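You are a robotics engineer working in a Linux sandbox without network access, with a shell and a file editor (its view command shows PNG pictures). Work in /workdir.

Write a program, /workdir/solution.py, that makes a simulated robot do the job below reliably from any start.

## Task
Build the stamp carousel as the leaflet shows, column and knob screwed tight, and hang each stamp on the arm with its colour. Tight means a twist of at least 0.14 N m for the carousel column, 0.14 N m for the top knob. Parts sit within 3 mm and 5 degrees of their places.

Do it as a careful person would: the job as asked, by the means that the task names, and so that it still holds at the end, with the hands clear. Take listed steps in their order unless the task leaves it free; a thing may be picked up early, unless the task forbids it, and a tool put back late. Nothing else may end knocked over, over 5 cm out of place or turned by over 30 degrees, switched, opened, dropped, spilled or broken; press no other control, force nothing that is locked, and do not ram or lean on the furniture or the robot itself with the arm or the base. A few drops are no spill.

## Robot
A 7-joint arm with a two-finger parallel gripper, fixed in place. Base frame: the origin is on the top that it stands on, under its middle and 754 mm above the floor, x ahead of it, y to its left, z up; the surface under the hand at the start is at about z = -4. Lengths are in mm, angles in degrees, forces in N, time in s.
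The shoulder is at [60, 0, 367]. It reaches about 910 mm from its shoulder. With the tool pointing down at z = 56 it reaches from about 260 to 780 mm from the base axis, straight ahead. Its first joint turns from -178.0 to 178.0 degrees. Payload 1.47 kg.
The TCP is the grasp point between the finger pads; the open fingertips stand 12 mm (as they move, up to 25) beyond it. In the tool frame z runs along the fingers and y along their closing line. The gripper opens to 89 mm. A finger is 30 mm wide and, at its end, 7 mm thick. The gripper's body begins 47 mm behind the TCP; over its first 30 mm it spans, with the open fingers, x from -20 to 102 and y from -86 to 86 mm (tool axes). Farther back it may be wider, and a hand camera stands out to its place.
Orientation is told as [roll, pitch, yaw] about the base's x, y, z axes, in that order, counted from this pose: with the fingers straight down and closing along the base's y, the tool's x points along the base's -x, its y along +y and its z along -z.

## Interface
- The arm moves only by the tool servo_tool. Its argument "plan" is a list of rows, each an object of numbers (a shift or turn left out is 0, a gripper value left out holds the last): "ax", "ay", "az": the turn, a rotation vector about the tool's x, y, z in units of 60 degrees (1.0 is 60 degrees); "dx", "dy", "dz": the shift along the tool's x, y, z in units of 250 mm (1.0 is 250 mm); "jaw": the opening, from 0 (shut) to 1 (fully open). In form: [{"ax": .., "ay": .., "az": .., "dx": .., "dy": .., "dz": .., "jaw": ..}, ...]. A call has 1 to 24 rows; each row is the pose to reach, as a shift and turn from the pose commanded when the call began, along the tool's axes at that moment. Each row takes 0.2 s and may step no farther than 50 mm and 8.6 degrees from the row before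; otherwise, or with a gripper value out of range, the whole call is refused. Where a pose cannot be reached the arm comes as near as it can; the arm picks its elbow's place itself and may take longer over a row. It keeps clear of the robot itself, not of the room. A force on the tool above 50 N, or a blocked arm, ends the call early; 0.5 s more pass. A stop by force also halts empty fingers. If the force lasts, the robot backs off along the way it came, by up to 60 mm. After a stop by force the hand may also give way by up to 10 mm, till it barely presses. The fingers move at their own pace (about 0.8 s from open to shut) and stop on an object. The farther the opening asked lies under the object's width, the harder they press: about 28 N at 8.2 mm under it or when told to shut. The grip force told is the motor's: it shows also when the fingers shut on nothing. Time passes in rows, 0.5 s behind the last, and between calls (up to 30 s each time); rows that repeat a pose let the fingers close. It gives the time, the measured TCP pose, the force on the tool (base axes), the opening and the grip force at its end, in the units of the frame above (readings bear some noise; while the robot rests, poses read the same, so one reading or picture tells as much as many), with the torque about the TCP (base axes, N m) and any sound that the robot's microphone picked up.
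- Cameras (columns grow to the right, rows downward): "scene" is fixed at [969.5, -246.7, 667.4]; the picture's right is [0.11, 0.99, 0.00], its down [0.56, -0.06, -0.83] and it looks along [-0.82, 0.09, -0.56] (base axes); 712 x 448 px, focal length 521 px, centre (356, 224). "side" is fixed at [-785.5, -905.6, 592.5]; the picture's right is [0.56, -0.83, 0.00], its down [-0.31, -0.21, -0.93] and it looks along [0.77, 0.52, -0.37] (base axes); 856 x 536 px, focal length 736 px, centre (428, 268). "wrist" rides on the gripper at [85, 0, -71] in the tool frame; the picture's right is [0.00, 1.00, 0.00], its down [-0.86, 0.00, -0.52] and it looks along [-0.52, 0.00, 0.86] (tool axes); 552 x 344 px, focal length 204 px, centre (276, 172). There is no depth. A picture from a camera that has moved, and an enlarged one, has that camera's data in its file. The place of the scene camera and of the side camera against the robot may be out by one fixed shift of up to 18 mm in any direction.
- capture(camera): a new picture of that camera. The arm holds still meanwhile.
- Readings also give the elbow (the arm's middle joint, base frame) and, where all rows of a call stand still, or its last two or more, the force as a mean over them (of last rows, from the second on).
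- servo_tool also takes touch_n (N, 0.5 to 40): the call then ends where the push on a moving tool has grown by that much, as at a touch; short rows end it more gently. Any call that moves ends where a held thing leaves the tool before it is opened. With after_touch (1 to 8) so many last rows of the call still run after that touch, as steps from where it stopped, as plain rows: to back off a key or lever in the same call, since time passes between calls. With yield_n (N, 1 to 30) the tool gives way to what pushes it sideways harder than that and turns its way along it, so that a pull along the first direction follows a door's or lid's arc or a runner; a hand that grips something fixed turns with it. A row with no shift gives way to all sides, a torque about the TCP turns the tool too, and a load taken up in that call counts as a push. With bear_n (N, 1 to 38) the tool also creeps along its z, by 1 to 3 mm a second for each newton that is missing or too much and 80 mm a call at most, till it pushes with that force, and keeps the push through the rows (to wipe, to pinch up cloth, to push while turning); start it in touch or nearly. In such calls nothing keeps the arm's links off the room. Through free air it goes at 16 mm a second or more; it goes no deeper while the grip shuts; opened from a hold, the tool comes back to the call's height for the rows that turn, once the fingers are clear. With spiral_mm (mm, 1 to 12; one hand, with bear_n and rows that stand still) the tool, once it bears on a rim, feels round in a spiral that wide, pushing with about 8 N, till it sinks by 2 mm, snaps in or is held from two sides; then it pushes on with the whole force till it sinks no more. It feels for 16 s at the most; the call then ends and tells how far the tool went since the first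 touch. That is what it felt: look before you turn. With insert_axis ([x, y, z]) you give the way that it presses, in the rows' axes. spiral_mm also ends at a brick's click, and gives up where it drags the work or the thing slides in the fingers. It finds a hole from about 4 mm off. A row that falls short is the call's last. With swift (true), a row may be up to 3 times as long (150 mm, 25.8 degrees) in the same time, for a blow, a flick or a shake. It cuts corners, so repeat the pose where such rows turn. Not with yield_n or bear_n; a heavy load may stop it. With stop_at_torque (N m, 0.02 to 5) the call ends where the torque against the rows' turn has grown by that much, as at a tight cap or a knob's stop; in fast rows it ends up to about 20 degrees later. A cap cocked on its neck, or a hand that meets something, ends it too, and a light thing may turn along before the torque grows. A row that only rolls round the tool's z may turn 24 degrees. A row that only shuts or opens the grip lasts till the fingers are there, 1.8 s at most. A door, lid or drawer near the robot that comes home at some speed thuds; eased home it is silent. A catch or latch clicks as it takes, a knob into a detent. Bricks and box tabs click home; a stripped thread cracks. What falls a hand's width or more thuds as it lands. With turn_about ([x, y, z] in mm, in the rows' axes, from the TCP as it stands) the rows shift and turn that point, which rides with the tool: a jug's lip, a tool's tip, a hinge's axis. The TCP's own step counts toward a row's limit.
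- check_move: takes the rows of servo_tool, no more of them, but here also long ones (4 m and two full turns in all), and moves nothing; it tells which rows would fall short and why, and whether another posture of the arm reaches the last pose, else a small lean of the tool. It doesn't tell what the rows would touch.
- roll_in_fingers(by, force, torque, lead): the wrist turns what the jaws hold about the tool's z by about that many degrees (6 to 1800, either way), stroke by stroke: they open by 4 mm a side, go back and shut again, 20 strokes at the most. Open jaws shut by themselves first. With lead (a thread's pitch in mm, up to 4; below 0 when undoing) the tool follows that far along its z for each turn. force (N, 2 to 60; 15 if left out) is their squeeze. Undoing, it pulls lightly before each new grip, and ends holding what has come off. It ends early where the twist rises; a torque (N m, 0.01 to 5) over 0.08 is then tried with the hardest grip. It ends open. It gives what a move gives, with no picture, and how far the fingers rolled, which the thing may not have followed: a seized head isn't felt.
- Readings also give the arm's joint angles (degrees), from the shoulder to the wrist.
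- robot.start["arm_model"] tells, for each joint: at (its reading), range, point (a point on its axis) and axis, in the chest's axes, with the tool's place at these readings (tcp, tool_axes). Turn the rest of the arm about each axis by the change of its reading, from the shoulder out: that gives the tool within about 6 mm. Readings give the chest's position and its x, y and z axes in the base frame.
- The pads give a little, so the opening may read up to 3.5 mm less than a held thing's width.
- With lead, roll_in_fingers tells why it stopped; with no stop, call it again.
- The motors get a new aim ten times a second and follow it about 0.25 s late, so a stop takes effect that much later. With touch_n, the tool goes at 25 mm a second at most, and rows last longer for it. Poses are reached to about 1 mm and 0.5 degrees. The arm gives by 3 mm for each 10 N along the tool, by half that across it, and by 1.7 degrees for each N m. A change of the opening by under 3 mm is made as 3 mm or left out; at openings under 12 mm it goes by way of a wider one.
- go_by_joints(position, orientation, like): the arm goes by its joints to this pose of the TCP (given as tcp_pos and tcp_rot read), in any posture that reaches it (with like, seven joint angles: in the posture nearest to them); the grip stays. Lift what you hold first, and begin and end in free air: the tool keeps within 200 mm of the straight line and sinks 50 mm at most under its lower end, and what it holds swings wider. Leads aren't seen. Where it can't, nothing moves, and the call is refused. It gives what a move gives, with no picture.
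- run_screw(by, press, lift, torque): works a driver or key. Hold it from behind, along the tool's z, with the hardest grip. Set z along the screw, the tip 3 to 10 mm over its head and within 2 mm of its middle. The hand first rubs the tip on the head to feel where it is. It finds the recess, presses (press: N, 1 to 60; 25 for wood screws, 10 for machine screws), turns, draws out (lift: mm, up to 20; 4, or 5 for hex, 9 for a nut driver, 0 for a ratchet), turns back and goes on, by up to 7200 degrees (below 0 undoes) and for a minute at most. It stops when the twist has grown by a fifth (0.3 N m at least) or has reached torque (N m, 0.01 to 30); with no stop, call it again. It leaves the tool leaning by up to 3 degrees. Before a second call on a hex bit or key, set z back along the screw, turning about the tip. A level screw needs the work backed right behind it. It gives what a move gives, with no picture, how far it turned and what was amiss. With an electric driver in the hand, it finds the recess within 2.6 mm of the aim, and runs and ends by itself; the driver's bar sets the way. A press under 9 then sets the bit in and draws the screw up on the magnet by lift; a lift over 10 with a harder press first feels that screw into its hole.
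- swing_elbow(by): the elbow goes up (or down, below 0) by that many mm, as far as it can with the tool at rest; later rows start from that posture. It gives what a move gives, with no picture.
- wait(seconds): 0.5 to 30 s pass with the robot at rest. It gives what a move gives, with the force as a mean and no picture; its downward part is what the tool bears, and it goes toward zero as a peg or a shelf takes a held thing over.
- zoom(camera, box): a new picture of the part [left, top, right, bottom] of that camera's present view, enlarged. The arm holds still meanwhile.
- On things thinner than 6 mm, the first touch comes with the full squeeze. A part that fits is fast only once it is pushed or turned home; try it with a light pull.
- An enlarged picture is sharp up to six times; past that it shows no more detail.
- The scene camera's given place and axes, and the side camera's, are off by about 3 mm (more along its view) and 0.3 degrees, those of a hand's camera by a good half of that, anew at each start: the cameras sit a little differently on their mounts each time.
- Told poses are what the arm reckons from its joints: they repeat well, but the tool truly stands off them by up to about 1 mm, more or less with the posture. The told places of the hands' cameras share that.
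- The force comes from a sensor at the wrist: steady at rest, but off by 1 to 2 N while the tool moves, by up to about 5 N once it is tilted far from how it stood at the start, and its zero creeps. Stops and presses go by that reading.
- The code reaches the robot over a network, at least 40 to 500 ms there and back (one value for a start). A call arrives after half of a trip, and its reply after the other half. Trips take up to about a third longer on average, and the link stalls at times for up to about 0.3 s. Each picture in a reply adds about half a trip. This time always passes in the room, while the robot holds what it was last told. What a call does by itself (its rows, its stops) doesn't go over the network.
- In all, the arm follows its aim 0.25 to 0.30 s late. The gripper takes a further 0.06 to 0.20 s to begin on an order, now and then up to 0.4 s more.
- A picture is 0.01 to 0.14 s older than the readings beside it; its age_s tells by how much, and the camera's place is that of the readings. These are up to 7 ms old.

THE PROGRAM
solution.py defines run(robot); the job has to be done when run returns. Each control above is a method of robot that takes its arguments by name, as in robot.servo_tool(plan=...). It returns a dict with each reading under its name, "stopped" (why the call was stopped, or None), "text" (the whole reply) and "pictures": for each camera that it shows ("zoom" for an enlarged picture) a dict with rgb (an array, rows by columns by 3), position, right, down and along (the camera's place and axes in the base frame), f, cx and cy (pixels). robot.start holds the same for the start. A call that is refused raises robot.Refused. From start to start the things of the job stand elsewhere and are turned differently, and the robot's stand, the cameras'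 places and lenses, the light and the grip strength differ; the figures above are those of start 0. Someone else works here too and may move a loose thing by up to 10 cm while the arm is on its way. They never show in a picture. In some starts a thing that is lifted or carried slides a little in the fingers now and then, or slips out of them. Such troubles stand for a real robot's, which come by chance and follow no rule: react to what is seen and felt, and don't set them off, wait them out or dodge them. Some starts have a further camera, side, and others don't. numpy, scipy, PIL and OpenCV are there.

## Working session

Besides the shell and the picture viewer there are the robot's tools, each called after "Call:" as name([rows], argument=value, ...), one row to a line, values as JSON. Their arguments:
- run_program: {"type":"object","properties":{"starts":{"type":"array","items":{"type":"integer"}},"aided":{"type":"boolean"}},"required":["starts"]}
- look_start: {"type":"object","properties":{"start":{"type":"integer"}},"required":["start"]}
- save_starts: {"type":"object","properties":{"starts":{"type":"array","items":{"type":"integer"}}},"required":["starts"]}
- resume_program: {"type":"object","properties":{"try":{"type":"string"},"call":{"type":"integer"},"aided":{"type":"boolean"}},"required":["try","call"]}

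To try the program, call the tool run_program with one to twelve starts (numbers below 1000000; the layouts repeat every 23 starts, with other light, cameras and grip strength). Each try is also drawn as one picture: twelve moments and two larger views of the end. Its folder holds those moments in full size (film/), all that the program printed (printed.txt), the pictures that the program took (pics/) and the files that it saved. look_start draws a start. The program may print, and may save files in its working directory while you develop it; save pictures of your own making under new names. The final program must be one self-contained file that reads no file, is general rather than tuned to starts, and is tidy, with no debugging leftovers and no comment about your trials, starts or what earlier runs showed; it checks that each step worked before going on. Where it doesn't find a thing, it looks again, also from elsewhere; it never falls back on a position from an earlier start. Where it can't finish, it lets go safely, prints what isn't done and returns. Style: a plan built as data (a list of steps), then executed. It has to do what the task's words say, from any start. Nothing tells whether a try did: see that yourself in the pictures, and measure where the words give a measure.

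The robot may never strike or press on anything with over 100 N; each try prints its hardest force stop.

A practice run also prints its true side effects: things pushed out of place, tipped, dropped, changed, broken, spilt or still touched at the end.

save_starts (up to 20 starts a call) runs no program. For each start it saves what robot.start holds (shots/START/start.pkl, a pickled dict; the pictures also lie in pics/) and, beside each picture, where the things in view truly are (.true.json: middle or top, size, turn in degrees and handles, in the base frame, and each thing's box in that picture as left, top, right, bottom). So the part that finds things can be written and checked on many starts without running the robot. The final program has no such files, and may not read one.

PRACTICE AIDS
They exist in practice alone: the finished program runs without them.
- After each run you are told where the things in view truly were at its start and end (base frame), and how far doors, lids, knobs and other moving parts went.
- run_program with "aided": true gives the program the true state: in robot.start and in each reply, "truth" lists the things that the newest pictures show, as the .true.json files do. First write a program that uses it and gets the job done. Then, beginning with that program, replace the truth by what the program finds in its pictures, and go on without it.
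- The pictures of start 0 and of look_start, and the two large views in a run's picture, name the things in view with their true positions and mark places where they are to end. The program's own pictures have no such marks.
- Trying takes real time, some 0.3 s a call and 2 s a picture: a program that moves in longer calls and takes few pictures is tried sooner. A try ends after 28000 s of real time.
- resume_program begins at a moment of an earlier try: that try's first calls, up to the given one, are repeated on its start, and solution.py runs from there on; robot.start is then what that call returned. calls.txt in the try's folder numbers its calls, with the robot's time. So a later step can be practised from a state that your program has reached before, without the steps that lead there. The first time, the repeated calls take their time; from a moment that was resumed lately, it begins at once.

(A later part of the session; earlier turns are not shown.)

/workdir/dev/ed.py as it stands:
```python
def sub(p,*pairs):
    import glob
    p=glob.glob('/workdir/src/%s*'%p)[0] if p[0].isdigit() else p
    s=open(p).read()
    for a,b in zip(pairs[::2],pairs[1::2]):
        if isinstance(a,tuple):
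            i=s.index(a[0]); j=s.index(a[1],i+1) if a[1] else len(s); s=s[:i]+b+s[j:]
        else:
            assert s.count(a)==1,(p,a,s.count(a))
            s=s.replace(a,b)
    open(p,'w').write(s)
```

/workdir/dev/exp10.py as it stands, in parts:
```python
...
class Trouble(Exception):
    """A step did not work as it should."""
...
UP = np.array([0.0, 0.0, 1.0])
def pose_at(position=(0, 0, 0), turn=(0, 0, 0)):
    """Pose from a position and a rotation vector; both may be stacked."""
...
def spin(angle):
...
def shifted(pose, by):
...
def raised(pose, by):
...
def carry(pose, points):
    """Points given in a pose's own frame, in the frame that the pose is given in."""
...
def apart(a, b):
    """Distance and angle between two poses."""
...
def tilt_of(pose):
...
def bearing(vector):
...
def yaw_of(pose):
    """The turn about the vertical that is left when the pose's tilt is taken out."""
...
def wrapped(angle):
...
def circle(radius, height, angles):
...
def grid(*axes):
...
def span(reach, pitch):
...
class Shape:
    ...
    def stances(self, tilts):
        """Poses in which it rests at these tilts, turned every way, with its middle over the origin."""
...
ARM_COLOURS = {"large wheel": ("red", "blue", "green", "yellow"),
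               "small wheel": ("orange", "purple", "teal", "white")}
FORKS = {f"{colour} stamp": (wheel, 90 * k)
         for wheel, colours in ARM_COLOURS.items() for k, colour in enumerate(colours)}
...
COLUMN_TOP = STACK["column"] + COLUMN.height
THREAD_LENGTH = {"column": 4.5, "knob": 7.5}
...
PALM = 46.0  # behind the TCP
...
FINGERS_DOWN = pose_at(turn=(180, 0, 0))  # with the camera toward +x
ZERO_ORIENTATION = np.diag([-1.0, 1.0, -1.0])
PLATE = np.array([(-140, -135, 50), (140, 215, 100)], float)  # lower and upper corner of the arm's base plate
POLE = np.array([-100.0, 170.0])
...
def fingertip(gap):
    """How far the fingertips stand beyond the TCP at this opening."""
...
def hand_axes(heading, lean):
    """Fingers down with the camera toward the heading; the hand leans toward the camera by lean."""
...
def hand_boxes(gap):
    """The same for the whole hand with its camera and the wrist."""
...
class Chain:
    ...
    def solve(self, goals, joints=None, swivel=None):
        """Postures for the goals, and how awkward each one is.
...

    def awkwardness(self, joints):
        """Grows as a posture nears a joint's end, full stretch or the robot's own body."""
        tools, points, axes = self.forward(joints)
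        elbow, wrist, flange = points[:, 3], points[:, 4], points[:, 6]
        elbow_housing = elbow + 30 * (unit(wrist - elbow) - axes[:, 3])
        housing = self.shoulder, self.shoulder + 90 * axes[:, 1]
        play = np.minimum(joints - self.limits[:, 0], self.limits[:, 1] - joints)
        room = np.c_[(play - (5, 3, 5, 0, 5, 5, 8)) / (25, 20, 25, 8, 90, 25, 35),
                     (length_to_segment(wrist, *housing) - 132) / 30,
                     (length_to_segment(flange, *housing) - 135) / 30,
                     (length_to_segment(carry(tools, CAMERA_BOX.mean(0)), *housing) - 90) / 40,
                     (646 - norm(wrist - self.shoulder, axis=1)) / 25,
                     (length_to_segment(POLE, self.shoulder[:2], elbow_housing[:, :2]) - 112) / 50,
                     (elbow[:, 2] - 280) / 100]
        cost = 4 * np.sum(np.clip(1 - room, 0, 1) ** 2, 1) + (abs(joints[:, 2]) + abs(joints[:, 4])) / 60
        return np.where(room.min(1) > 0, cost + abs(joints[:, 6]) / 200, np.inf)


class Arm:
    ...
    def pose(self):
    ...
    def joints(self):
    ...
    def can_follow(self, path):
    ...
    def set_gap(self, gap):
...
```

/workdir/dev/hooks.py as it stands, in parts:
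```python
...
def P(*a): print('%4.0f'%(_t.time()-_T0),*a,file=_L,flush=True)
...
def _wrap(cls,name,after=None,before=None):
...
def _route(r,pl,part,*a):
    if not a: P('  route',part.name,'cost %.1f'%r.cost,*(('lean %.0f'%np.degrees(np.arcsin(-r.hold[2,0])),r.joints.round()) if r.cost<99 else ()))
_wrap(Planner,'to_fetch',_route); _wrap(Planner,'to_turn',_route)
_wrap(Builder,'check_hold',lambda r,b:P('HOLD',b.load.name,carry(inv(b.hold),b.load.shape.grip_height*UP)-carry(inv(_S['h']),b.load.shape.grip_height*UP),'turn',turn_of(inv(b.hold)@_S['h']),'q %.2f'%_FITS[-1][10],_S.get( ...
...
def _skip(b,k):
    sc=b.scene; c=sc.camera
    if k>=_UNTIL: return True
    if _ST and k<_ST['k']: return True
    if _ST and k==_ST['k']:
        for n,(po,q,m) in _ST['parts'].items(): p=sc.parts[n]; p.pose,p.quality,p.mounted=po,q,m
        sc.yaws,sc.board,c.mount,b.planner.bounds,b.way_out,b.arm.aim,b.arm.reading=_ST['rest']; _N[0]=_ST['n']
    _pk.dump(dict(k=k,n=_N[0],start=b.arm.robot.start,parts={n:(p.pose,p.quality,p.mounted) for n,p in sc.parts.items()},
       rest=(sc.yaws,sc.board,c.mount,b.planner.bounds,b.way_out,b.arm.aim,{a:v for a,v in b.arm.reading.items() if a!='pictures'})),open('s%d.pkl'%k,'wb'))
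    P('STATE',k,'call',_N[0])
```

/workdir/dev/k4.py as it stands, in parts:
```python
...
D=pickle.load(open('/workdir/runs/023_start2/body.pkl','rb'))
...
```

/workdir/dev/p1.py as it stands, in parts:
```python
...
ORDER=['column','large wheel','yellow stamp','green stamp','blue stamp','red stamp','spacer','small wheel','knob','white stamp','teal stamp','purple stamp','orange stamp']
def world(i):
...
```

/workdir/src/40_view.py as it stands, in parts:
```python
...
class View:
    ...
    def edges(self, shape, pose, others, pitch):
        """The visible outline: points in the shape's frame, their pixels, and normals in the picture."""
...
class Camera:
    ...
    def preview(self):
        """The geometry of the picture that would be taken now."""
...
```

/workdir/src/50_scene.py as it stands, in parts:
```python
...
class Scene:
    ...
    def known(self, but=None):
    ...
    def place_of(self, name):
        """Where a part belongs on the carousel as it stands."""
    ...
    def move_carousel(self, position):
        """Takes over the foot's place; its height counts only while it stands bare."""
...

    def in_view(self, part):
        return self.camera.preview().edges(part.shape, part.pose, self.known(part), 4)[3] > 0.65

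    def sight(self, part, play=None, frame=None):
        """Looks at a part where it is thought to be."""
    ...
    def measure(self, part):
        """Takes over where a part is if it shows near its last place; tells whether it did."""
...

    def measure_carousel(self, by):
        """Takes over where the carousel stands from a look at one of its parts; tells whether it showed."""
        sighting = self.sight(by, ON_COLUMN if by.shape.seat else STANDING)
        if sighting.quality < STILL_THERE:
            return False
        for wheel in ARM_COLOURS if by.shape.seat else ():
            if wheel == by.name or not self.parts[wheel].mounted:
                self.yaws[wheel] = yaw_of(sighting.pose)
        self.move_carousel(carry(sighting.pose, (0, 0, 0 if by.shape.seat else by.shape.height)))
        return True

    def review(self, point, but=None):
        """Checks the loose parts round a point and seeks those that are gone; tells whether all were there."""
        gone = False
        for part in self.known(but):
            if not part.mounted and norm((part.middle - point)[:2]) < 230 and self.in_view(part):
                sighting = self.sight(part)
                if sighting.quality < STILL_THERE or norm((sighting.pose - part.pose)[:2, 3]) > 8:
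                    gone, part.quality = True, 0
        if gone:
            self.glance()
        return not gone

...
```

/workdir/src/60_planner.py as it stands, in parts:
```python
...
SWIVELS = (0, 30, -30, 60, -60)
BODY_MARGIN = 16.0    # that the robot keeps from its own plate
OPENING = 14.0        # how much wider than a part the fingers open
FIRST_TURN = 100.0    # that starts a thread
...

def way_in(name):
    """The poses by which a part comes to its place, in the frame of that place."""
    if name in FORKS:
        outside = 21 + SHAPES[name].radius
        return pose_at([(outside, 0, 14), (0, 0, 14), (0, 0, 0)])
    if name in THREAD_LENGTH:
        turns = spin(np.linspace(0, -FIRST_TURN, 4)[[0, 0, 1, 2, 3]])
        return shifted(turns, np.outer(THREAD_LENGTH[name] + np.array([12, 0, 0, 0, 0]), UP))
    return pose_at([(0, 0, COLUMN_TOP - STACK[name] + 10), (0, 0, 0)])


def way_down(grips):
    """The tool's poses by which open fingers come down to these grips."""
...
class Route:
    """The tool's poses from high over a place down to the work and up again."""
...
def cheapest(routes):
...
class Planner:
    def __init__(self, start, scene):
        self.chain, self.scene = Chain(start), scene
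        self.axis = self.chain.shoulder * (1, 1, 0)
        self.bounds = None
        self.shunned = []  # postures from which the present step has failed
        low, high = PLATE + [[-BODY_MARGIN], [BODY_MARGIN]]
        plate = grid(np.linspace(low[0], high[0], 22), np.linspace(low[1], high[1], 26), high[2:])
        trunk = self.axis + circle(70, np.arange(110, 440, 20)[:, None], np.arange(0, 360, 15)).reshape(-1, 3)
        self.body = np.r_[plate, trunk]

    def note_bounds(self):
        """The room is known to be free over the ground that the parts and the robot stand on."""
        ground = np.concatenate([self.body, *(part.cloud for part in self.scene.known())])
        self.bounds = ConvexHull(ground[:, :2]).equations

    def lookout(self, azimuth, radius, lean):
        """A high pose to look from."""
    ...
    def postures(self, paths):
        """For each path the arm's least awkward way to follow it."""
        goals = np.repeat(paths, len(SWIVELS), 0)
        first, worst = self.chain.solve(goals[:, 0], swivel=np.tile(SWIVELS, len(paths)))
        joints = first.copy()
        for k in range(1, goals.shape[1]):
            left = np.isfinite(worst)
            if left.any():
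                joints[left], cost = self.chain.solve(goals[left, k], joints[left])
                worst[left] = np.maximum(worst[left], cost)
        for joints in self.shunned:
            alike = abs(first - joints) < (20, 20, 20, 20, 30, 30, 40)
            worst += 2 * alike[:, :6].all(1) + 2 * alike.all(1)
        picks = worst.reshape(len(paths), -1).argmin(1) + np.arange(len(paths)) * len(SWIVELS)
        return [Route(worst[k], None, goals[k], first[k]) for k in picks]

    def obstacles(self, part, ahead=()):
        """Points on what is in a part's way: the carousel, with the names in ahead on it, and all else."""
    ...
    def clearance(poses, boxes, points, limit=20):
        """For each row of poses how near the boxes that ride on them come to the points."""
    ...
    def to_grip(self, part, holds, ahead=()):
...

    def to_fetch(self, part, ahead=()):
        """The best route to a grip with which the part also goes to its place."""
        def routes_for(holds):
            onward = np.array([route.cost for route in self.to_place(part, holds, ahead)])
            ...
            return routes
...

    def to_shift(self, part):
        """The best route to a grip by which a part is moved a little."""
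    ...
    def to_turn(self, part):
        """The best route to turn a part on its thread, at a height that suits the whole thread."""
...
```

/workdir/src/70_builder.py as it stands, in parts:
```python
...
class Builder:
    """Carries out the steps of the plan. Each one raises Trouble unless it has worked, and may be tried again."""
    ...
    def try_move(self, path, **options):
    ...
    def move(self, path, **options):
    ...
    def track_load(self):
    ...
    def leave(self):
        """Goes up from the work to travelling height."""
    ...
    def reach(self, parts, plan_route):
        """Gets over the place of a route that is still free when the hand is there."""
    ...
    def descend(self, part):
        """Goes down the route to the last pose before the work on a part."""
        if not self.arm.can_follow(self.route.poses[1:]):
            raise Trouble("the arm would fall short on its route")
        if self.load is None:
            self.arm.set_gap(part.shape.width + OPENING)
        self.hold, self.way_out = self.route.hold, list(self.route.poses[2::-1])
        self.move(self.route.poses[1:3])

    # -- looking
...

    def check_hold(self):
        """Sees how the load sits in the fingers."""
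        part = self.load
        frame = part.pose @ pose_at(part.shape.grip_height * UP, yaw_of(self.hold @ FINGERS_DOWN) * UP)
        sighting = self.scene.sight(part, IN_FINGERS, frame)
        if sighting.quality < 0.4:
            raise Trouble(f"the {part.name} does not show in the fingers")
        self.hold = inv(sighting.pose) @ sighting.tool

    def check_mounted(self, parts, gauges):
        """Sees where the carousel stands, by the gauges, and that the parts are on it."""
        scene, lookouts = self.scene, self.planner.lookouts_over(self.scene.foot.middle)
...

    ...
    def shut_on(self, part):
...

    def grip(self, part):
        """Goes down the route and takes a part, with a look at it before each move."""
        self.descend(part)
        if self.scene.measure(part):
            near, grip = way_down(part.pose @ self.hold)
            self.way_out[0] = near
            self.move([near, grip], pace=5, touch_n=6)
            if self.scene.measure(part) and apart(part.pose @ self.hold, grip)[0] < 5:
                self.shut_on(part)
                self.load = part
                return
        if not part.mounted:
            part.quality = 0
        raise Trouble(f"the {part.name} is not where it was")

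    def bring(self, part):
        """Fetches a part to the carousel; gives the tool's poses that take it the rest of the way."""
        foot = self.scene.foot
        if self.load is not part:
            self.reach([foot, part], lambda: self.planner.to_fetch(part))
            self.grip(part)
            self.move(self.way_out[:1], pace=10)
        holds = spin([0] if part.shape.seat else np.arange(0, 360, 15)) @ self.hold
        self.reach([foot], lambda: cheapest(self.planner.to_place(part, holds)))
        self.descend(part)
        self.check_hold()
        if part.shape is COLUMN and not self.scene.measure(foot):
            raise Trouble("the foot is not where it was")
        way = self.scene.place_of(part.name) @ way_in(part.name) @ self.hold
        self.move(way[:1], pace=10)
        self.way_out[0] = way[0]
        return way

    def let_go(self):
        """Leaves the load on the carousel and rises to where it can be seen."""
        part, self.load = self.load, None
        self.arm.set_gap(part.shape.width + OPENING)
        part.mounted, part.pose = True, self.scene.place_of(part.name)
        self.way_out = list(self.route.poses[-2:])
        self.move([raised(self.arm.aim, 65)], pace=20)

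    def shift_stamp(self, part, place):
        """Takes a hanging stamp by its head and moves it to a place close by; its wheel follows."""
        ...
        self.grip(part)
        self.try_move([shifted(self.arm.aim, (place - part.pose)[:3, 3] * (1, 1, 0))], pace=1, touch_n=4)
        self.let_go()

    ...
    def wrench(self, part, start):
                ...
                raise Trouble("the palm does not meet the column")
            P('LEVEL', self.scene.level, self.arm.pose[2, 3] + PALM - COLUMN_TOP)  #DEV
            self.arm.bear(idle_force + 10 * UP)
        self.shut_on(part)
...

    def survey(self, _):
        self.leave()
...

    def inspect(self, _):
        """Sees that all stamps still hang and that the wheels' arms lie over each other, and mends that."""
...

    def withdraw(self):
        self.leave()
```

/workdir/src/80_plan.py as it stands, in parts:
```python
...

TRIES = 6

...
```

```bash
cd /workdir/dev && python - <<'E'
from k4 import *
print(D[3][-1]); 
def pts(gap):
    return np.concatenate([np.c_[grid(*[np.linspace(a,b,7) for a,b in box.T]),np.full(343,k)] for k,box in enumerate(hand_boxes(gap))])
for az,n,e in ((-85,(0,-1,0),135),(-25,(1,0,0),140),(45,(1,0,0),140),(90,(0,1,0),215)):
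  for z in (25,70,115):
   for gap in (37,89):
    o=[]
    for b in B:
        if b[0]!=az or b[1]!=gap or b[2][2,3]!=z: continue
        Q=pts(gap); q=carry(b[2],Q[:,:3]); m=(q[:,2]<100)&(q[:,2]>50)
        if m.any(): d=q[m]@n-e; o.append((d.min(),Q[m][d.argmin(),3]))
    print(az,z,gap,' '.join('%.0f/%d'%c for c in sorted(o)))
E
```

```text
would fall short: row 3 (row 3: the arm would meet the robot's body; short by 67.0 mm and 0.0 degrees; no clear posture reaches the last pose from here)
-85 25 37 -22/7 -19/9 -14/13 -13/13 -10/8 -9/8 -8/7 -8/8 -7/8 -4/7 -3/7 -3/7 -3/11 -1/8 -0/8
-85 25 89 -36/7 -15/2 -14/13 -13/7 -3/11 -1/8
-85 70 37 -60/13 -22/7 -21/7 -19/7 -18/7 -16/3 -16/13 -16/7 -15/3 -14/7 -11/4 -3/7 6/2
-85 70 89 -16/13 -8/6 -8/0
-85 115 37 -5/0 -5/0 -5/0 -4/4 -3/0 -3/0 -1/1 29/5 29/5 30/5 31/5 32/5 35/1 36/0 47/4 97/4
-85 115 89 -1/0 15/0
-25 25 37 -12/3 -10/13 -7/9 -6/7 -6/9 -4/7 -3/8 -2/8 -1/3 -1/7 -1/3 -1/11 -0/8 0/7 1/11 11/3 16/3 17/3
-25 25 89 -0/3 1/3
-25 70 37 -56/13 -28/13 -19/3 -17/7 -17/3 -15/3 -14/7 -13/13 -6/4 -1/6 2/7 10/7 35/3
-25 70 89 -3/4 1/6 2/6 3/13
-25 115 37 9/5 48/4 60/1 66/0 85/5 92/4
-25 115 89 52/0
45 25 37 -8/8 -8/8 -6/13 -5/7 -4/7 -4/3 -3/8 -2/3 1/3 2/8 10/8
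45 25 89 -9/7 -8/2
45 70 37 -18/7 -18/13 -16/3 -13/7 -12/3 -12/13 -12/3 -11/7 -11/7 -11/3 -10/7 -10/3 -10/3 -8/3 -5/4 -5/3 -4/7 -3/7 -3/7 -3/6 -1/7 0/2
45 70 89 -12/13 -4/2 -1/2 0/6 2/6 2/2
45 115 37 -0/4 0/4 0/4 1/0 1/1 2/4 2/4 3/4 4/0 9/1 11/5 13/5 14/5 24/4 60/4
45 115 89 2/4 13/4
90 25 37 -8/13 -7/13 -7/13 -6/8 -6/8 -5/9 -2/3 -1/3 -0/3 -0/8 -0/8 0/3 1/3 2/7 2/3 2/3 2/7 3/7 4/11
90 25 89 -8/13 -7/13 -7/13 -7/6
90 70 37 -18/7 -17/3 -17/3 -16/7 -16/13 -15/3 -15/7 -10/3 -10/3 -10/3 -9/7 -7/7 -5/0 -5/4 -4/7 -3/3 -1/2 0/2 0/2
90 70 89 -3/6 -0/2 0/4 3/2 3/2
90 115 37 1/0 1/4 1/1 2/1 2/0 2/1 2/5 2/4 2/5 2/0 33/5 33/5
90 115 89 3/4
```

```bash
cd /workdir/dev && python - <<'E'
from ed import sub
sub('60',('''        low, high = PLATE + ''','''        trunk ='''),'''        plate = grid(np.linspace(*PLATE[:, 0], 22), np.linspace(*PLATE[:, 1], 26), PLATE[1:, 2])
''',('BODY_MARGIN =','OPENING ='),'')
sub('30','(-140, -135, 50), (140, 215, 100)','(-142, -135, 50), (142, 218, 102)')
sub('70','''        if not self.arm.can_follow(self.route.poses[1:]):
            raise Trouble("the arm would fall short on its route")
        if self.load is None:
            self.arm.set_gap(part.shape.width + OPENING)
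''','''        if self.load is None:
            self.arm.set_gap(part.shape.width + OPENING)
        if not self.arm.can_follow(self.route.poses[1:]):
            raise Trouble("the arm would fall short on its route")
''')
E
cat > p3.py <<'E'
from p1 import *
sc,pl=world(16); sc.yaws=dict.fromkeys(ARM_COLOURS,10)
for n in ORDER[:9]: p=sc.parts[n]; p.quality=1; p.mounted=True; p.pose=sc.place_of(n)
ch=pl.chain; az=bearing(sc.foot.middle-pl.axis)
old=pl.postures
def post(paths):
    k=np.argmin(abs(wrapped(yaw_of(paths[:,3]@FINGERS_DOWN)-az-85))); print(len(paths),paths[k][:,:3,3].round()[[0,1,2,3]].tolist())
    for sw in SWIVELS:
        j,c=ch.solve(paths[k][:1],swivel=np.array([sw])); o=[c[0]]; js=[j[0].round().astype(int).tolist()]
        for g in paths[k][1:]:
            j,c=ch.solve(g[None],j); o.append(c[0]); js.append(j[0].round().astype(int).tolist())
        print(sw,np.round(o,1),js[int(np.argmax(o))])
    return old(paths)
pl.postures=post
print(pl.to_turn(p).cost)
E
python p3.py
```

```text
24 [[383.0, -200.0, 337.0], [234.0, -108.0, 312.0], [234.0, -108.0, 292.0], [234.0, -108.0, 232.0]]
0 [0.5 inf inf inf inf inf inf inf inf inf inf 1.6] [-32, -59, 0, 162, 0, 76, -92]
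30 [1.1 inf inf inf inf inf inf 5.3 5.4 6.7 2.4 2. ] [-55, -62, 18, 162, 16, 79, -109]
-30 [1.1 0.9 1.  1.1 0.8 1.5 4.  inf inf inf inf 0.9] [-35, -54, 3, 174, 3, 60, 22]
60 [1.8 inf inf inf 6.1 5.5 6.4 7.5 8.6 inf 4.8 2.1] [-72, -68, 30, 161, 27, 85, -122]
-60 [1.6 1.3 1.3 1.6 1.3 1.  0.8 0.8 2.2 inf inf 0.5] [-31, -54, -1, 174, -1, 60, 84]
24 [[383.0, -200.0, 337.0], [234.0, -108.0, 312.0], [234.0, -108.0, 292.0], [234.0, -108.0, 232.0]]
0 [0.5 inf inf inf inf inf inf inf inf inf inf 1.6] [-32, -59, 0, 162, 0, 76, -92]
30 [1.1 inf inf inf inf inf inf 5.3 5.4 6.7 3.8 2. ] [-55, -62, 18, 162, 16, 79, -109]
-30 [1.1 0.9 1.  1.1 0.8 1.5 4.  inf inf inf inf 0.9] [-35, -54, 3, 174, 3, 60, 22]
60 [1.8 inf inf inf 6.1 5.5 6.4 7.5 8.6 inf inf 2.1] [-72, -68, 30, 161, 27, 85, -122]
-60 [1.6 1.3 1.3 1.6 1.3 1.  0.8 0.8 2.2 inf inf 0.5] [-31, -54, -1, 174, -1, 60, 84]
inf
```

```bash
cd /workdir; for d in runs/02[01]*; do grep -h LEVEL $d/log.txt | head -1 | awk '{printf "%.1f/%.1f ", $3, $4-$3}'; done; echo; grep -h PULL runs/02[01]*/log.txt | awk '{printf "%.1f/%.1f ", $3, $5}'; echo; ./lg 021_start9 "TROUBLE" 60 110 | grep -v "^#" | sed -n 1,32p
```

```text
-3.8/-0.2 -1.2/-0.3 -6.0/-0.6 -8.6/-0.4 -2.6/-0.6 -9.1/-0.1 -10.4/-0.4 -1.4/-0.6 -8.9/-0.0 -8.9/-0.4 -2.8/0.2 -8.3/0.5 -0.7/-0.4 -1.1/-0.6 -1.1/-0.3 
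4.8/3.1 5.0/5.3 3.6/3.1 2.8/5.0 1.9/2.8 5.0/2.9 3.1/3.2 4.1/2.8 5.1/5.7 3.9/1.9 6.3/5.0 9.6/3.8 5.5/6.7 10.4/3.8 13.9/6.7 5.8/2.8 10.1/3.0 11.8/6.1 10.8/2.4 7.0/3.5 10.5/4.2 6.8/6.8 3.8/2.9 5.3/6.0 9.9/1.8 5.4/6.1 9.7/3.2 
TROUBLE the green stamp slipped out of the fingers
STEP hang green stamp
examine Lstamp [725. -468. -1.]
fit #250 Lstamp q 0.05 [737.7 -444.6 -0.2] tilt 0.0 yaw -0.0 E [9.7 -35.6 0.3] tt 0
fit #250 Sstamp q 0.02 [732.9 -434.3 -1.8] tilt 0.0 yaw -0.0 E [4.9 -25.3 -1.3] tt 0
examine Lstamp [408. -128. -1.]
fit #251 Lstamp q 0.00 [408.3 -128.5 -1.1] tilt 0.0 yaw 0.0 E [-46.7 126.5 -50.6] tt 1
fit #251 Sstamp q 0.00 [408.3 -128.5 -1.1] tilt 0.0 yaw 0.0 E [-46.7 126.5 -50.6] tt 1
examine Lstamp [725. -468. -1.]
fit #254 Lstamp q 0.06 [743. -438. -2.5] tilt 0.0 yaw -0.0 E [15. -29. -2.] tt 0
fit #254 Sstamp q 0.16 [737.1 -435.1 -1.6] tilt 0.0 yaw -0.0 E [9.1 -26.1 -1.1] tt 0
fit #254 Lstamp q 0.09 [739.4 -420.2 17.1] tilt 96.2 yaw -146.8 E [-16.4 -29.5 -19.5] tt 0
fit #254 Sstamp q 0.00 [730.5 -428.2 10.4] tilt 90.6 yaw -44.2 E [26.5 -42.5 -23. ] tt 0
examine Lstamp [767. -561. -1.]
fit #255 Lstamp q 0.27 [783.6 -592.6 -2.2] tilt 0.1 yaw 0.0 E [2.6 13.4 16.3] tt 98
fit #255 Sstamp q 0.41 [775.4 -587. -2.9] tilt 0.1 yaw 0.1 E [-5.6 19. 15.6] tt 98
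fit #255 Lstamp q 0.27 [763.2 -527.1 19.2] tilt 99.2 yaw -79.3 E [-11.5 46.4 -1.1] tt 98
fit #255 Sstamp q 0.29 [776.1 -589.6 11.5] tilt 93.0 yaw 104.7 E [-13.6 48.7 -5.2] tt 98
examine Lstamp [782. -613. -1.]
fit #256 Lstamp q 0.24 [783.6 -593.4 -2.8] tilt 0.1 yaw 0.0 E [2.6 12.6 15.7] tt 98
fit #256 Sstamp q 0.44 [775.3 -587. -2.7] tilt 0.1 yaw 0.2 E [-5.6 19. 15.8] tt 98
fit #256 Lstamp q 0.82 [791.7 -637.6 17.1] tilt 97.3 yaw 110.0 E [0.3 -0. -2.1] tt 98
ENTER True ['green stamp','teal stamp']
route green stamp cost inf
TROUBLE there is no free way within the arm's reach
STEP hang green stamp
route green stamp cost inf
TROUBLE there is no free way within the arm's reach
STEP hang green stamp
route green stamp cost inf
TROUBLE there is no free way within the arm's reach
STEP hang green stamp
```

```bash
cd /workdir/dev && python - <<'E'
from ed import sub
sub('30','''    def awkwardness(self, joints):''','''    def advance(self, goals, joints):
        """The same for an arm that moves on from joints: it holds its elbow back where that would hit."""
        onward, costs = self.solve(goals, joints)
        stuck = np.isinf(costs)
        if stuck.any():
            onward[stuck], costs[stuck] = self.solve(goals[stuck], joints[stuck], joints[stuck, 2])
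        return onward, costs + 2 * stuck

    def awkwardness(self, joints):''',
'''                     (elbow[:, 2] - 280) / 100]''','''                     (elbow[:, 2] - 280) / 100,
                     (wrist[:, 2] - 118) / 30]''')
sub('50','''    def in_view(self, part):
        return self.camera.preview().edges(part.shape, part.pose, self.known(part), 4)[3] > 0.65
''','''    def in_view(self, part, share=0.65):
        return self.camera.preview().edges(part.shape, part.pose, self.known(part), 4)[3] > share
''',
('''    def measure_carousel(''','''    def review('''),'''    def measure_carousel(self, by, slack=0):
        """Takes over where the carousel stands from a look at one of its parts; tells whether it showed.

        A shift of less than slack is put down to the look itself.
        """
        sighting = self.sight(by, ON_COLUMN if by.shape.seat else STANDING)
        P('GAUGE', by.name, slack, '%.2f' % sighting.quality, (sighting.pose - by.pose)[:2, 3], '%.1f' % wrapped(yaw_of(sighting.pose) - yaw_of(by.pose))) if slack else 0  #DEV
        if sighting.quality < STILL_THERE:
            return False
        marks = circle(by.shape.seat, 0 if by.shape.seat else by.shape.height, np.arange(0, 360, 90))
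        seen, expected = carry(sighting.pose, marks), carry(by.pose, marks)
        if norm((seen - expected)[:, :2], axis=1).max() > slack:
            for wheel in ARM_COLOURS if by.shape.seat else ():
                if wheel == by.name or not self.parts[wheel].mounted:
                    self.yaws[wheel] = yaw_of(sighting.pose)
            self.move_carousel(seen.mean(0))
        return True

    def confirm_carousel(self):
        """A last look at the carousel before a part goes on; tells whether it is there, as far as can be seen."""
        if not self.parts["column"].mounted:
            return self.measure(self.foot)
        gauge = [self.foot, *(self.parts[wheel] for wheel in ARM_COLOURS if self.parts[wheel].mounted)][-1]
        return not self.in_view(gauge, 0.35) or self.measure_carousel(gauge, slack=2)

''')
sub('60','''def way_in(name):''','''def holds_for_fallen(shape, pose, leans):
    """The same for a part that has fallen over: the fingers' lowest corner reaches just under its axis."""
    headings = bearing(-pose[:3, 2]) + np.arange(0, 360, 180 if tilt_of(pose) < 150 else 30)
    headings, leans = grid(headings, leans).T
    corner = np.outer(np.clip(leans / 20, -1, 1), (15, 0, 0)) + fingertip(shape.width) * UP
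    under_axis = carry(pose, (shape.grip_height + 4) * UP) - (shape.width / 2 - 4.5) * UP
    return inv(pose) @ shifted(hand_axes(headings, leans), under_axis) @ pose_at(-corner)


def way_in(name):''',
'''self.chain.solve(goals[left, k], joints[left])''','''self.chain.advance(goals[left, k], joints[left])''',
'''        self.bounds = None
''','''        self.bounds = self.homes = None
''',
'''        self.bounds = ConvexHull(ground[:, :2]).equations
''','''        self.bounds = ConvexHull(ground[:, :2]).equations
        self.homes = np.array([part.middle for part in self.scene.known() if part.shape.seat or part.name in FORKS])
''',
'''    def to_fetch(self, part, ahead=()):
        """The best route to a grip with which the part also goes to its place."""
''','''    def to_take(self, part):
        """The best route to a grip that brings a part to its place, or else nearer to that."""
        if tilt_of(part.pose) < 60:
            route = self.to_fetch(part)
            return route if np.isfinite(route.cost) else self.to_shift(part)
        holds = holds_for_fallen(part.shape, part.pose, span(55, 5))
        routes = self.to_grip(part, holds)
        for route, slant in zip(routes, tilt_of(holds @ FINGERS_DOWN)):
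            route.cost += max(slant, 45) / 3
        return cheapest(routes)

    def to_set_down(self, part, hold):
        """The best route to put a load where a part has stood: upright, or else ready to be stood up."""
        shape, around = part.shape, np.concatenate([*self.obstacles(part), self.scene.board])
        homes = self.homes * (1, 1, 0) + self.scene.level * UP
        options = [(np.eye(4), [hold])]
        if shape.tilts:
            lying = shape.stances([min(shape.tilts, key=lambda tilt: abs(tilt - 90))])[0]
            options += [(lying, [spin(-bearing(hold[:3, 2])) @ hold, holds_for_fallen(shape, lying, [-42])[0]])]
        for stance, holds in options:
            rests = shifted(spin(np.arange(0, 360, 20)) @ stance, homes[:, None]).reshape(-1, 4, 4)
            rests = rests[self.clearance(rests[:, None], shape.boxes, around) > 10]
            visits = [self.routes(part, np.tile(hold, (len(rests), 1, 1)), way_down(rests @ hold)) for hold in holds]
            costs = np.sum([[route.cost for route in routes] for routes in visits], 0)
            if np.isfinite(costs).any():
                return visits[0][costs.argmin()]
        return Route()

    def to_fetch(self, part, ahead=()):
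        """The best route to a grip with which the part also goes to its place."""
''')
sub('70',('''    def check_hold(''','''    def check_mounted'''),'''    def check_hold(self):
        """Sees how the load sits in the fingers; tells whether it showed."""
        part = self.load
        frame = part.pose @ pose_at(part.shape.grip_height * UP, yaw_of(self.hold @ FINGERS_DOWN) * UP)
        sighting = self.scene.sight(part, IN_FINGERS, frame)
        if sighting.quality > 0.4:
            self.hold = inv(sighting.pose) @ sighting.tool
            self.track_load()
        return sighting.quality > 0.4

''',
('''    def grip(''','''    def shift_stamp'''),'''    def grip(self, part):
        """Goes down the route and takes a part, with a look at it before each move."""
        self.descend(part)
        if self.scene.measure(part):
            near, grip = way_down(part.pose @ self.hold)
            self.way_out[0] = near
            if not self.try_move([near, grip], pace=5, touch_n=6) and apart(self.arm.pose, grip)[0] > 3:
                raise Trouble(self.arm.hitch)
            if self.scene.measure(part) and apart(part.pose @ self.hold, grip)[0] < 5:
                self.shut_on(part)
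                self.load = part
                return
        if not part.mounted:
            part.quality = 0
        raise Trouble(f"the {part.name} is not where it was")

    def bring(self, part):
        """Fetches a part to the carousel; gives the tool's poses that take it the rest of the way."""
        def to_place():
            holds = spin([0] if part.shape.seat else np.arange(0, 360, 15)) @ self.hold
            return cheapest(self.planner.to_place(part, holds))

        if self.load is not part:
            self.put_aside()
            self.reach([self.scene.foot, part], lambda: self.planner.to_take(part))
            self.grip(part)
            self.move(self.way_out[:1], pace=10)
        if np.isinf(to_place().cost):
            self.put_aside()
            raise Trouble(f"the {part.name} cannot go to its place as it was held")
        self.reach([self.scene.foot], to_place)
        self.descend(part)
        if not self.check_hold():
            raise Trouble(f"the {part.name} does not show in the fingers")
        if not self.scene.confirm_carousel():
            raise Trouble("the carousel is not where it was")
        way = self.scene.place_of(part.name) @ way_in(part.name) @ self.hold
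        self.move(way[:1], pace=10)
        self.way_out[0] = way[0]
        return way

    def let_go(self, mounted=True):
        """Leaves the load where it is and rises to where it can be seen."""
        part, self.load = self.load, None
        self.arm.set_gap(part.shape.width + OPENING)
        part.mounted = mounted
        if mounted:
            part.pose = self.scene.place_of(part.name)
        self.way_out = list(self.route.poses[-2:])
        self.move([raised(self.arm.aim, 65)], pace=20)

    def put_aside(self):
        """Sets the load, if there is one, down on the desk."""
        part = self.load
        if part is None:
            return
        self.reach([], lambda: self.planner.to_set_down(part, self.hold))
        self.descend(part)
        rest = self.route.poses[3] @ inv(self.hold)
        self.check_hold()
        if self.try_move(way_down(raised(rest, -10) @ self.hold), pace=2, touch_n=3):
            raise Trouble(f"the {part.name} does not meet the desk")
        self.let_go(mounted=False)

''',
'''        self.try_move([shifted(self.arm.aim, (place - part.pose)[:3, 3] * (1, 1, 0))], pace=1, touch_n=4)
''','''        self.try_move([shifted(self.arm.aim, (place - part.pose)[:3, 3] * (1, 1, 0))], pace=1, touch_n=4)
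''',
('''    def withdraw(''',None),'''    def withdraw(self):
        self.put_aside()
        self.leave()


''',
'''def survey(self, _):''','''def survey(self):''','''def inspect(self, _):''','''def inspect(self):''',
'''            P('LEVEL', self.scene.level, self.arm.pose[2, 3] + PALM - COLUMN_TOP)  #DEV
''','')
sub('80',('''TRIES = 6''',None),'''TRIES = 9


@dataclass(frozen=True)
class Step:
    text: str
    action: object
    arguments: tuple = ()


def build_plan():
    """The leaflet's steps in its order, with a look round before and after."""
    plan = [Step("find the parts", Builder.survey)]
    for name in ORDER:
        if name in THREAD_LENGTH:
            actions = {"screw on": Builder.start_thread, "tighten": Builder.tighten}
        else:
            actions = {"hang": Builder.hang} if name in FORKS else {"slide on": Builder.slide_on}
        plan += [Step(f"{verb} the {name}", action, (name,)) for verb, action in actions.items()]
    return plan + [Step("inspect the carousel", Builder.inspect), Step("take the hand away", Builder.withdraw)]


def attempt(builder, step):
    """Tries a step until it has worked, now and then with a new grip; gives the last trouble if it never has."""
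    builder.planner.shunned = []
    for tried in range(TRIES):
        P('STEP', step.text.replace(' the ', ' '))  #DEV
        try:
            if tried % 3 == 0:
                builder.put_aside()
            step.action(builder, *step.arguments)
            return None
        except (Trouble, builder.arm.robot.Refused) as error:
            trouble = error
            P('TROUBLE', trouble); print(step.text, '-', str(trouble)[:70])  #DEV
            builder.planner.shunned.append(builder.route.joints)
    return trouble


def run(robot):
    builder, plan = Builder(robot), build_plan()
    for done, step in enumerate(plan):
        if _skip(builder, done): continue  #DEV
        trouble = attempt(builder, step)
        if trouble:
            print(f"Stopped: {trouble}.")
            print("Not done:", "; ".join(step.text for step in plan[done:-1] or [step]))
            attempt(builder, plan[-1])
            return
''')
sub('/workdir/dev/hooks.py','''_wrap(Planner,'to_fetch',_route);''','''_wrap(Planner,'to_take',_route); _wrap(Planner,'to_set_down',lambda r,pl,part,h:(P('SETDOWN'),_route(r,pl,part)));''',
'''sc.yaws,sc.board,c.mount,b.planner.bounds,b.way_out,b.arm.aim,b.arm.reading=''','''sc.yaws,sc.board,c.mount,b.planner.bounds,b.planner.homes,b.way_out,b.arm.aim,b.arm.reading=''',
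'''rest=(sc.yaws,sc.board,c.mount,b.planner.bounds,''','''rest=(sc.yaws,sc.board,c.mount,b.planner.bounds,b.planner.homes,''')
E
export OMP_NUM_THREADS=1; (timeout 570 python p1.py 2 16 17 7 > o1.txt 2>&1 &  timeout 570 python p1.py 10 22 18 0 > o2.txt 2>&1; wait); cat o1.txt o2.txt
```

```text
2 r231 az-25 yaw 65 46s col 1/0 T2 lar 21/30 yel 8/35 gre 5/0 blu 5/10 red 6/10 spa 6/0 sma 3/0 kno 19/35 T4 whi 5/0 tea 3/0 pur 4/0 ora 3/0 81s
16 r205 az-32 yaw 65 54s col 2/0 T5 lar 5/30 yel 4/0 gre 4/0 blu 7/10 red 7/35 spa 6/10 sma 3/0 kno 6/0 T8 whi 3/0 tea 3/0 pur 5/0 ora 5/10 91s
17 r277 az-54 yaw 45 13s col 2/0 T2 lar 5/30 yel 5/0 gre 6/0 blu 3/0 red 5/0 spa 4/0 sma 3/0 kno 7/0 T5 whi 5/0 tea 3/0 pur 3/0 ora 4/0 42s
7 r250 az-18 yaw 65 38s col 1/0 T1 lar 6/30 yel 2/0 gre 6/0 blu 8/35 red 3/0 spa 5/0 sma 2/0 kno 3/0 T4 whi 3/0 tea 3/0 pur 8/10 ora 2/0 68s
10 r182 az-7 yaw 45 74s col 2/10 T6 lar 10/30 yel 21/-35 gre 6/35 blu 4/0 red 5/10 spa 4/10 sma 3/10 kno 4/0 T5 whi 6/10 tea 7/20 pur 3/0 ora 7/10 125s
22 r201 az-8 yaw 45 54s col 2/0 T5 lar 5/30 yel 6/10 gre 5/0 blu 8/30 red 6/20 spa 5/10 sma 3/0 kno 6/0 T4 whi 4/0 tea 4/0 pur 5/10 ora 6/10 98s
18 r218 az-23 yaw 65 47s col 1/0 T2 lar 6/30 yel 4/0 gre 5/10 blu 7/35 red 3/0 spa 5/0 sma 3/0 kno 14/35 T4 whi 4/0 tea 6/0 pur 4/10 ora 2/0 77s
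0 r230 az-45 yaw 65 46s col 2/0 T2 lar 5/30 yel 7/10 gre 8/35 blu 4/0 red 3/0 spa 4/0 sma 3/0 kno 5/0 T6 whi 4/0 tea 6/10 pur 5/0 ora 4/0 76s
```

```bash
cd /workdir/dev && cat > p4.py <<'E'
from p1 import *
i=int(sys.argv[1]); rng=np.random.default_rng(i)
for name in sys.argv[2:]:
    name=[n for n in ORDER if n.startswith(name)][0]
    sc,pl=world(i); sc.yaws=dict.fromkeys(ARM_COLOURS,bearing(sc.foot.middle-pl.axis)+45)
    for n in ORDER[:ORDER.index(name)]: p=sc.parts[n]; p.quality=1; p.mounted=True; p.pose=sc.place_of(n)
    p=sc.parts[name]; home=p.middle; S=p.shape.stances([t for t in p.shape.tilts if t>60]); around=np.concatenate([*pl.obstacles(p),sc.board])
    while True:
        p.pose=shifted(S[rng.integers(len(S))],(*(home[:2]+rng.normal(0,60,2)),sc.level))
        if pl.clearance(p.pose[None,None],p.shape.boxes,around)[0]>1: break
    t0=time.time(); o=['%s r%.0f rel%.0f:'%(name[:6],norm((p.middle-pl.axis)[:2]),wrapped(bearing(p.pose[:3,2])-bearing(p.middle-pl.axis)))]
    for k in range(4):
        r=pl.to_take(p)
        if np.isinf(r.cost): o.append('XX'); break
        o.append('take %.0f/%.0f'%(r.cost,tilt_of(r.hold@FINGERS_DOWN)))
        c=cheapest(pl.to_place(p,spin(np.arange(0,360,15))@r.hold)).cost
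        if np.isfinite(c): o.append('place %.0f'%c); break
        s=pl.to_set_down(p,r.hold)
        if np.isinf(s.cost): o.append('noset'); break
        p.pose=s.poses[3]@inv(s.hold); o.append('set %.0f tilt%.0f'%(s.cost,tilt_of(p.pose)))
    print(*o,'%.0fs'%(time.time()-t0),flush=True)
E
export OMP_NUM_THREADS=1; (timeout 570 python p4.py 0 yel yel gre red whi tea ora spa spa kno kno col col > o1.txt 2>&1 &  timeout 570 python p4.py 4 yel gre blu red whi tea pur ora spa kno kno kno col > o2.txt 2>&1; wait); cat o1.txt o2.txt
```

```text
yellow r513 rel14: take 30/67 set 6 tilt0 take 4/0 place 3 2s
yellow r583 rel-66: take 30/77 set 1 tilt97 take 18/47 set 1 tilt0 take 4/10 place 3 4s
green  r594 rel-61: take 28/67 set 5 tilt0 take 8/35 place 4 9s
red st r434 rel57: take 18/52 set 1 tilt0 take 3/0 place 3 3s
white  r472 rel152: take 23/56 set 1 tilt0 take 4/0 place 3 3s
teal s r707 rel18: take 45/106 place 10 1s
orange r556 rel38: take 28/66 set 2 tilt0 take 3/0 place 3 2s
spacer r404 rel-161: XX 0s
spacer r428 rel69: take 32/50 place 6 1s
knob r503 rel-56: take 36/50 place 11 1s
knob r329 rel100: take 26/50 place 11 1s
column r318 rel129: take 41/93 place 3 1s
column r332 rel155: take 46/118 place 11 1s
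yellow r786 rel42: XX 0s
green  r565 rel-163: take 22/47 set 1 tilt0 take 4/0 place 3 3s
blue s r274 rel-134: take 30/72 set 2 tilt0 take 4/0 place 3 3s
red st r857 rel180: take 25/47 set 1 tilt0 take 4/0 place 4 4s
white  r597 rel35: take 26/76 set 2 tilt0 take 3/0 place 2 2s
teal s r664 rel58: take 32/81 set 2 tilt0 take 3/0 place 3 2s
purple r322 rel-161: take 25/51 set 1 tilt0 take 10/40 place 6 9s
orange r309 rel-15: take 20/51 set 1 tilt0 take 11/35 place 6 9s
spacer r241 rel170: XX 0s
knob r266 rel174: take 34/80 set 0 tilt90 take 17/45 place 5 4s
knob r322 rel171: take 30/65 set 0 tilt90 take 15/45 place 5 4s
knob r250 rel-88: XX 0s
column r204 rel49: take 33/48 place 3 1s
```

```bash
cd /workdir/dev && python - <<'E'
from ed import sub
sub('60','''            left = np.flatnonzero([route.cost > 4 for route in routes])
''','''            left = np.flatnonzero((tilt_of(works[:, 0]) > 110) & [route.cost > 4 for route in routes])
''')
E
cd .. && ./mk
```

```text
(no output)
```

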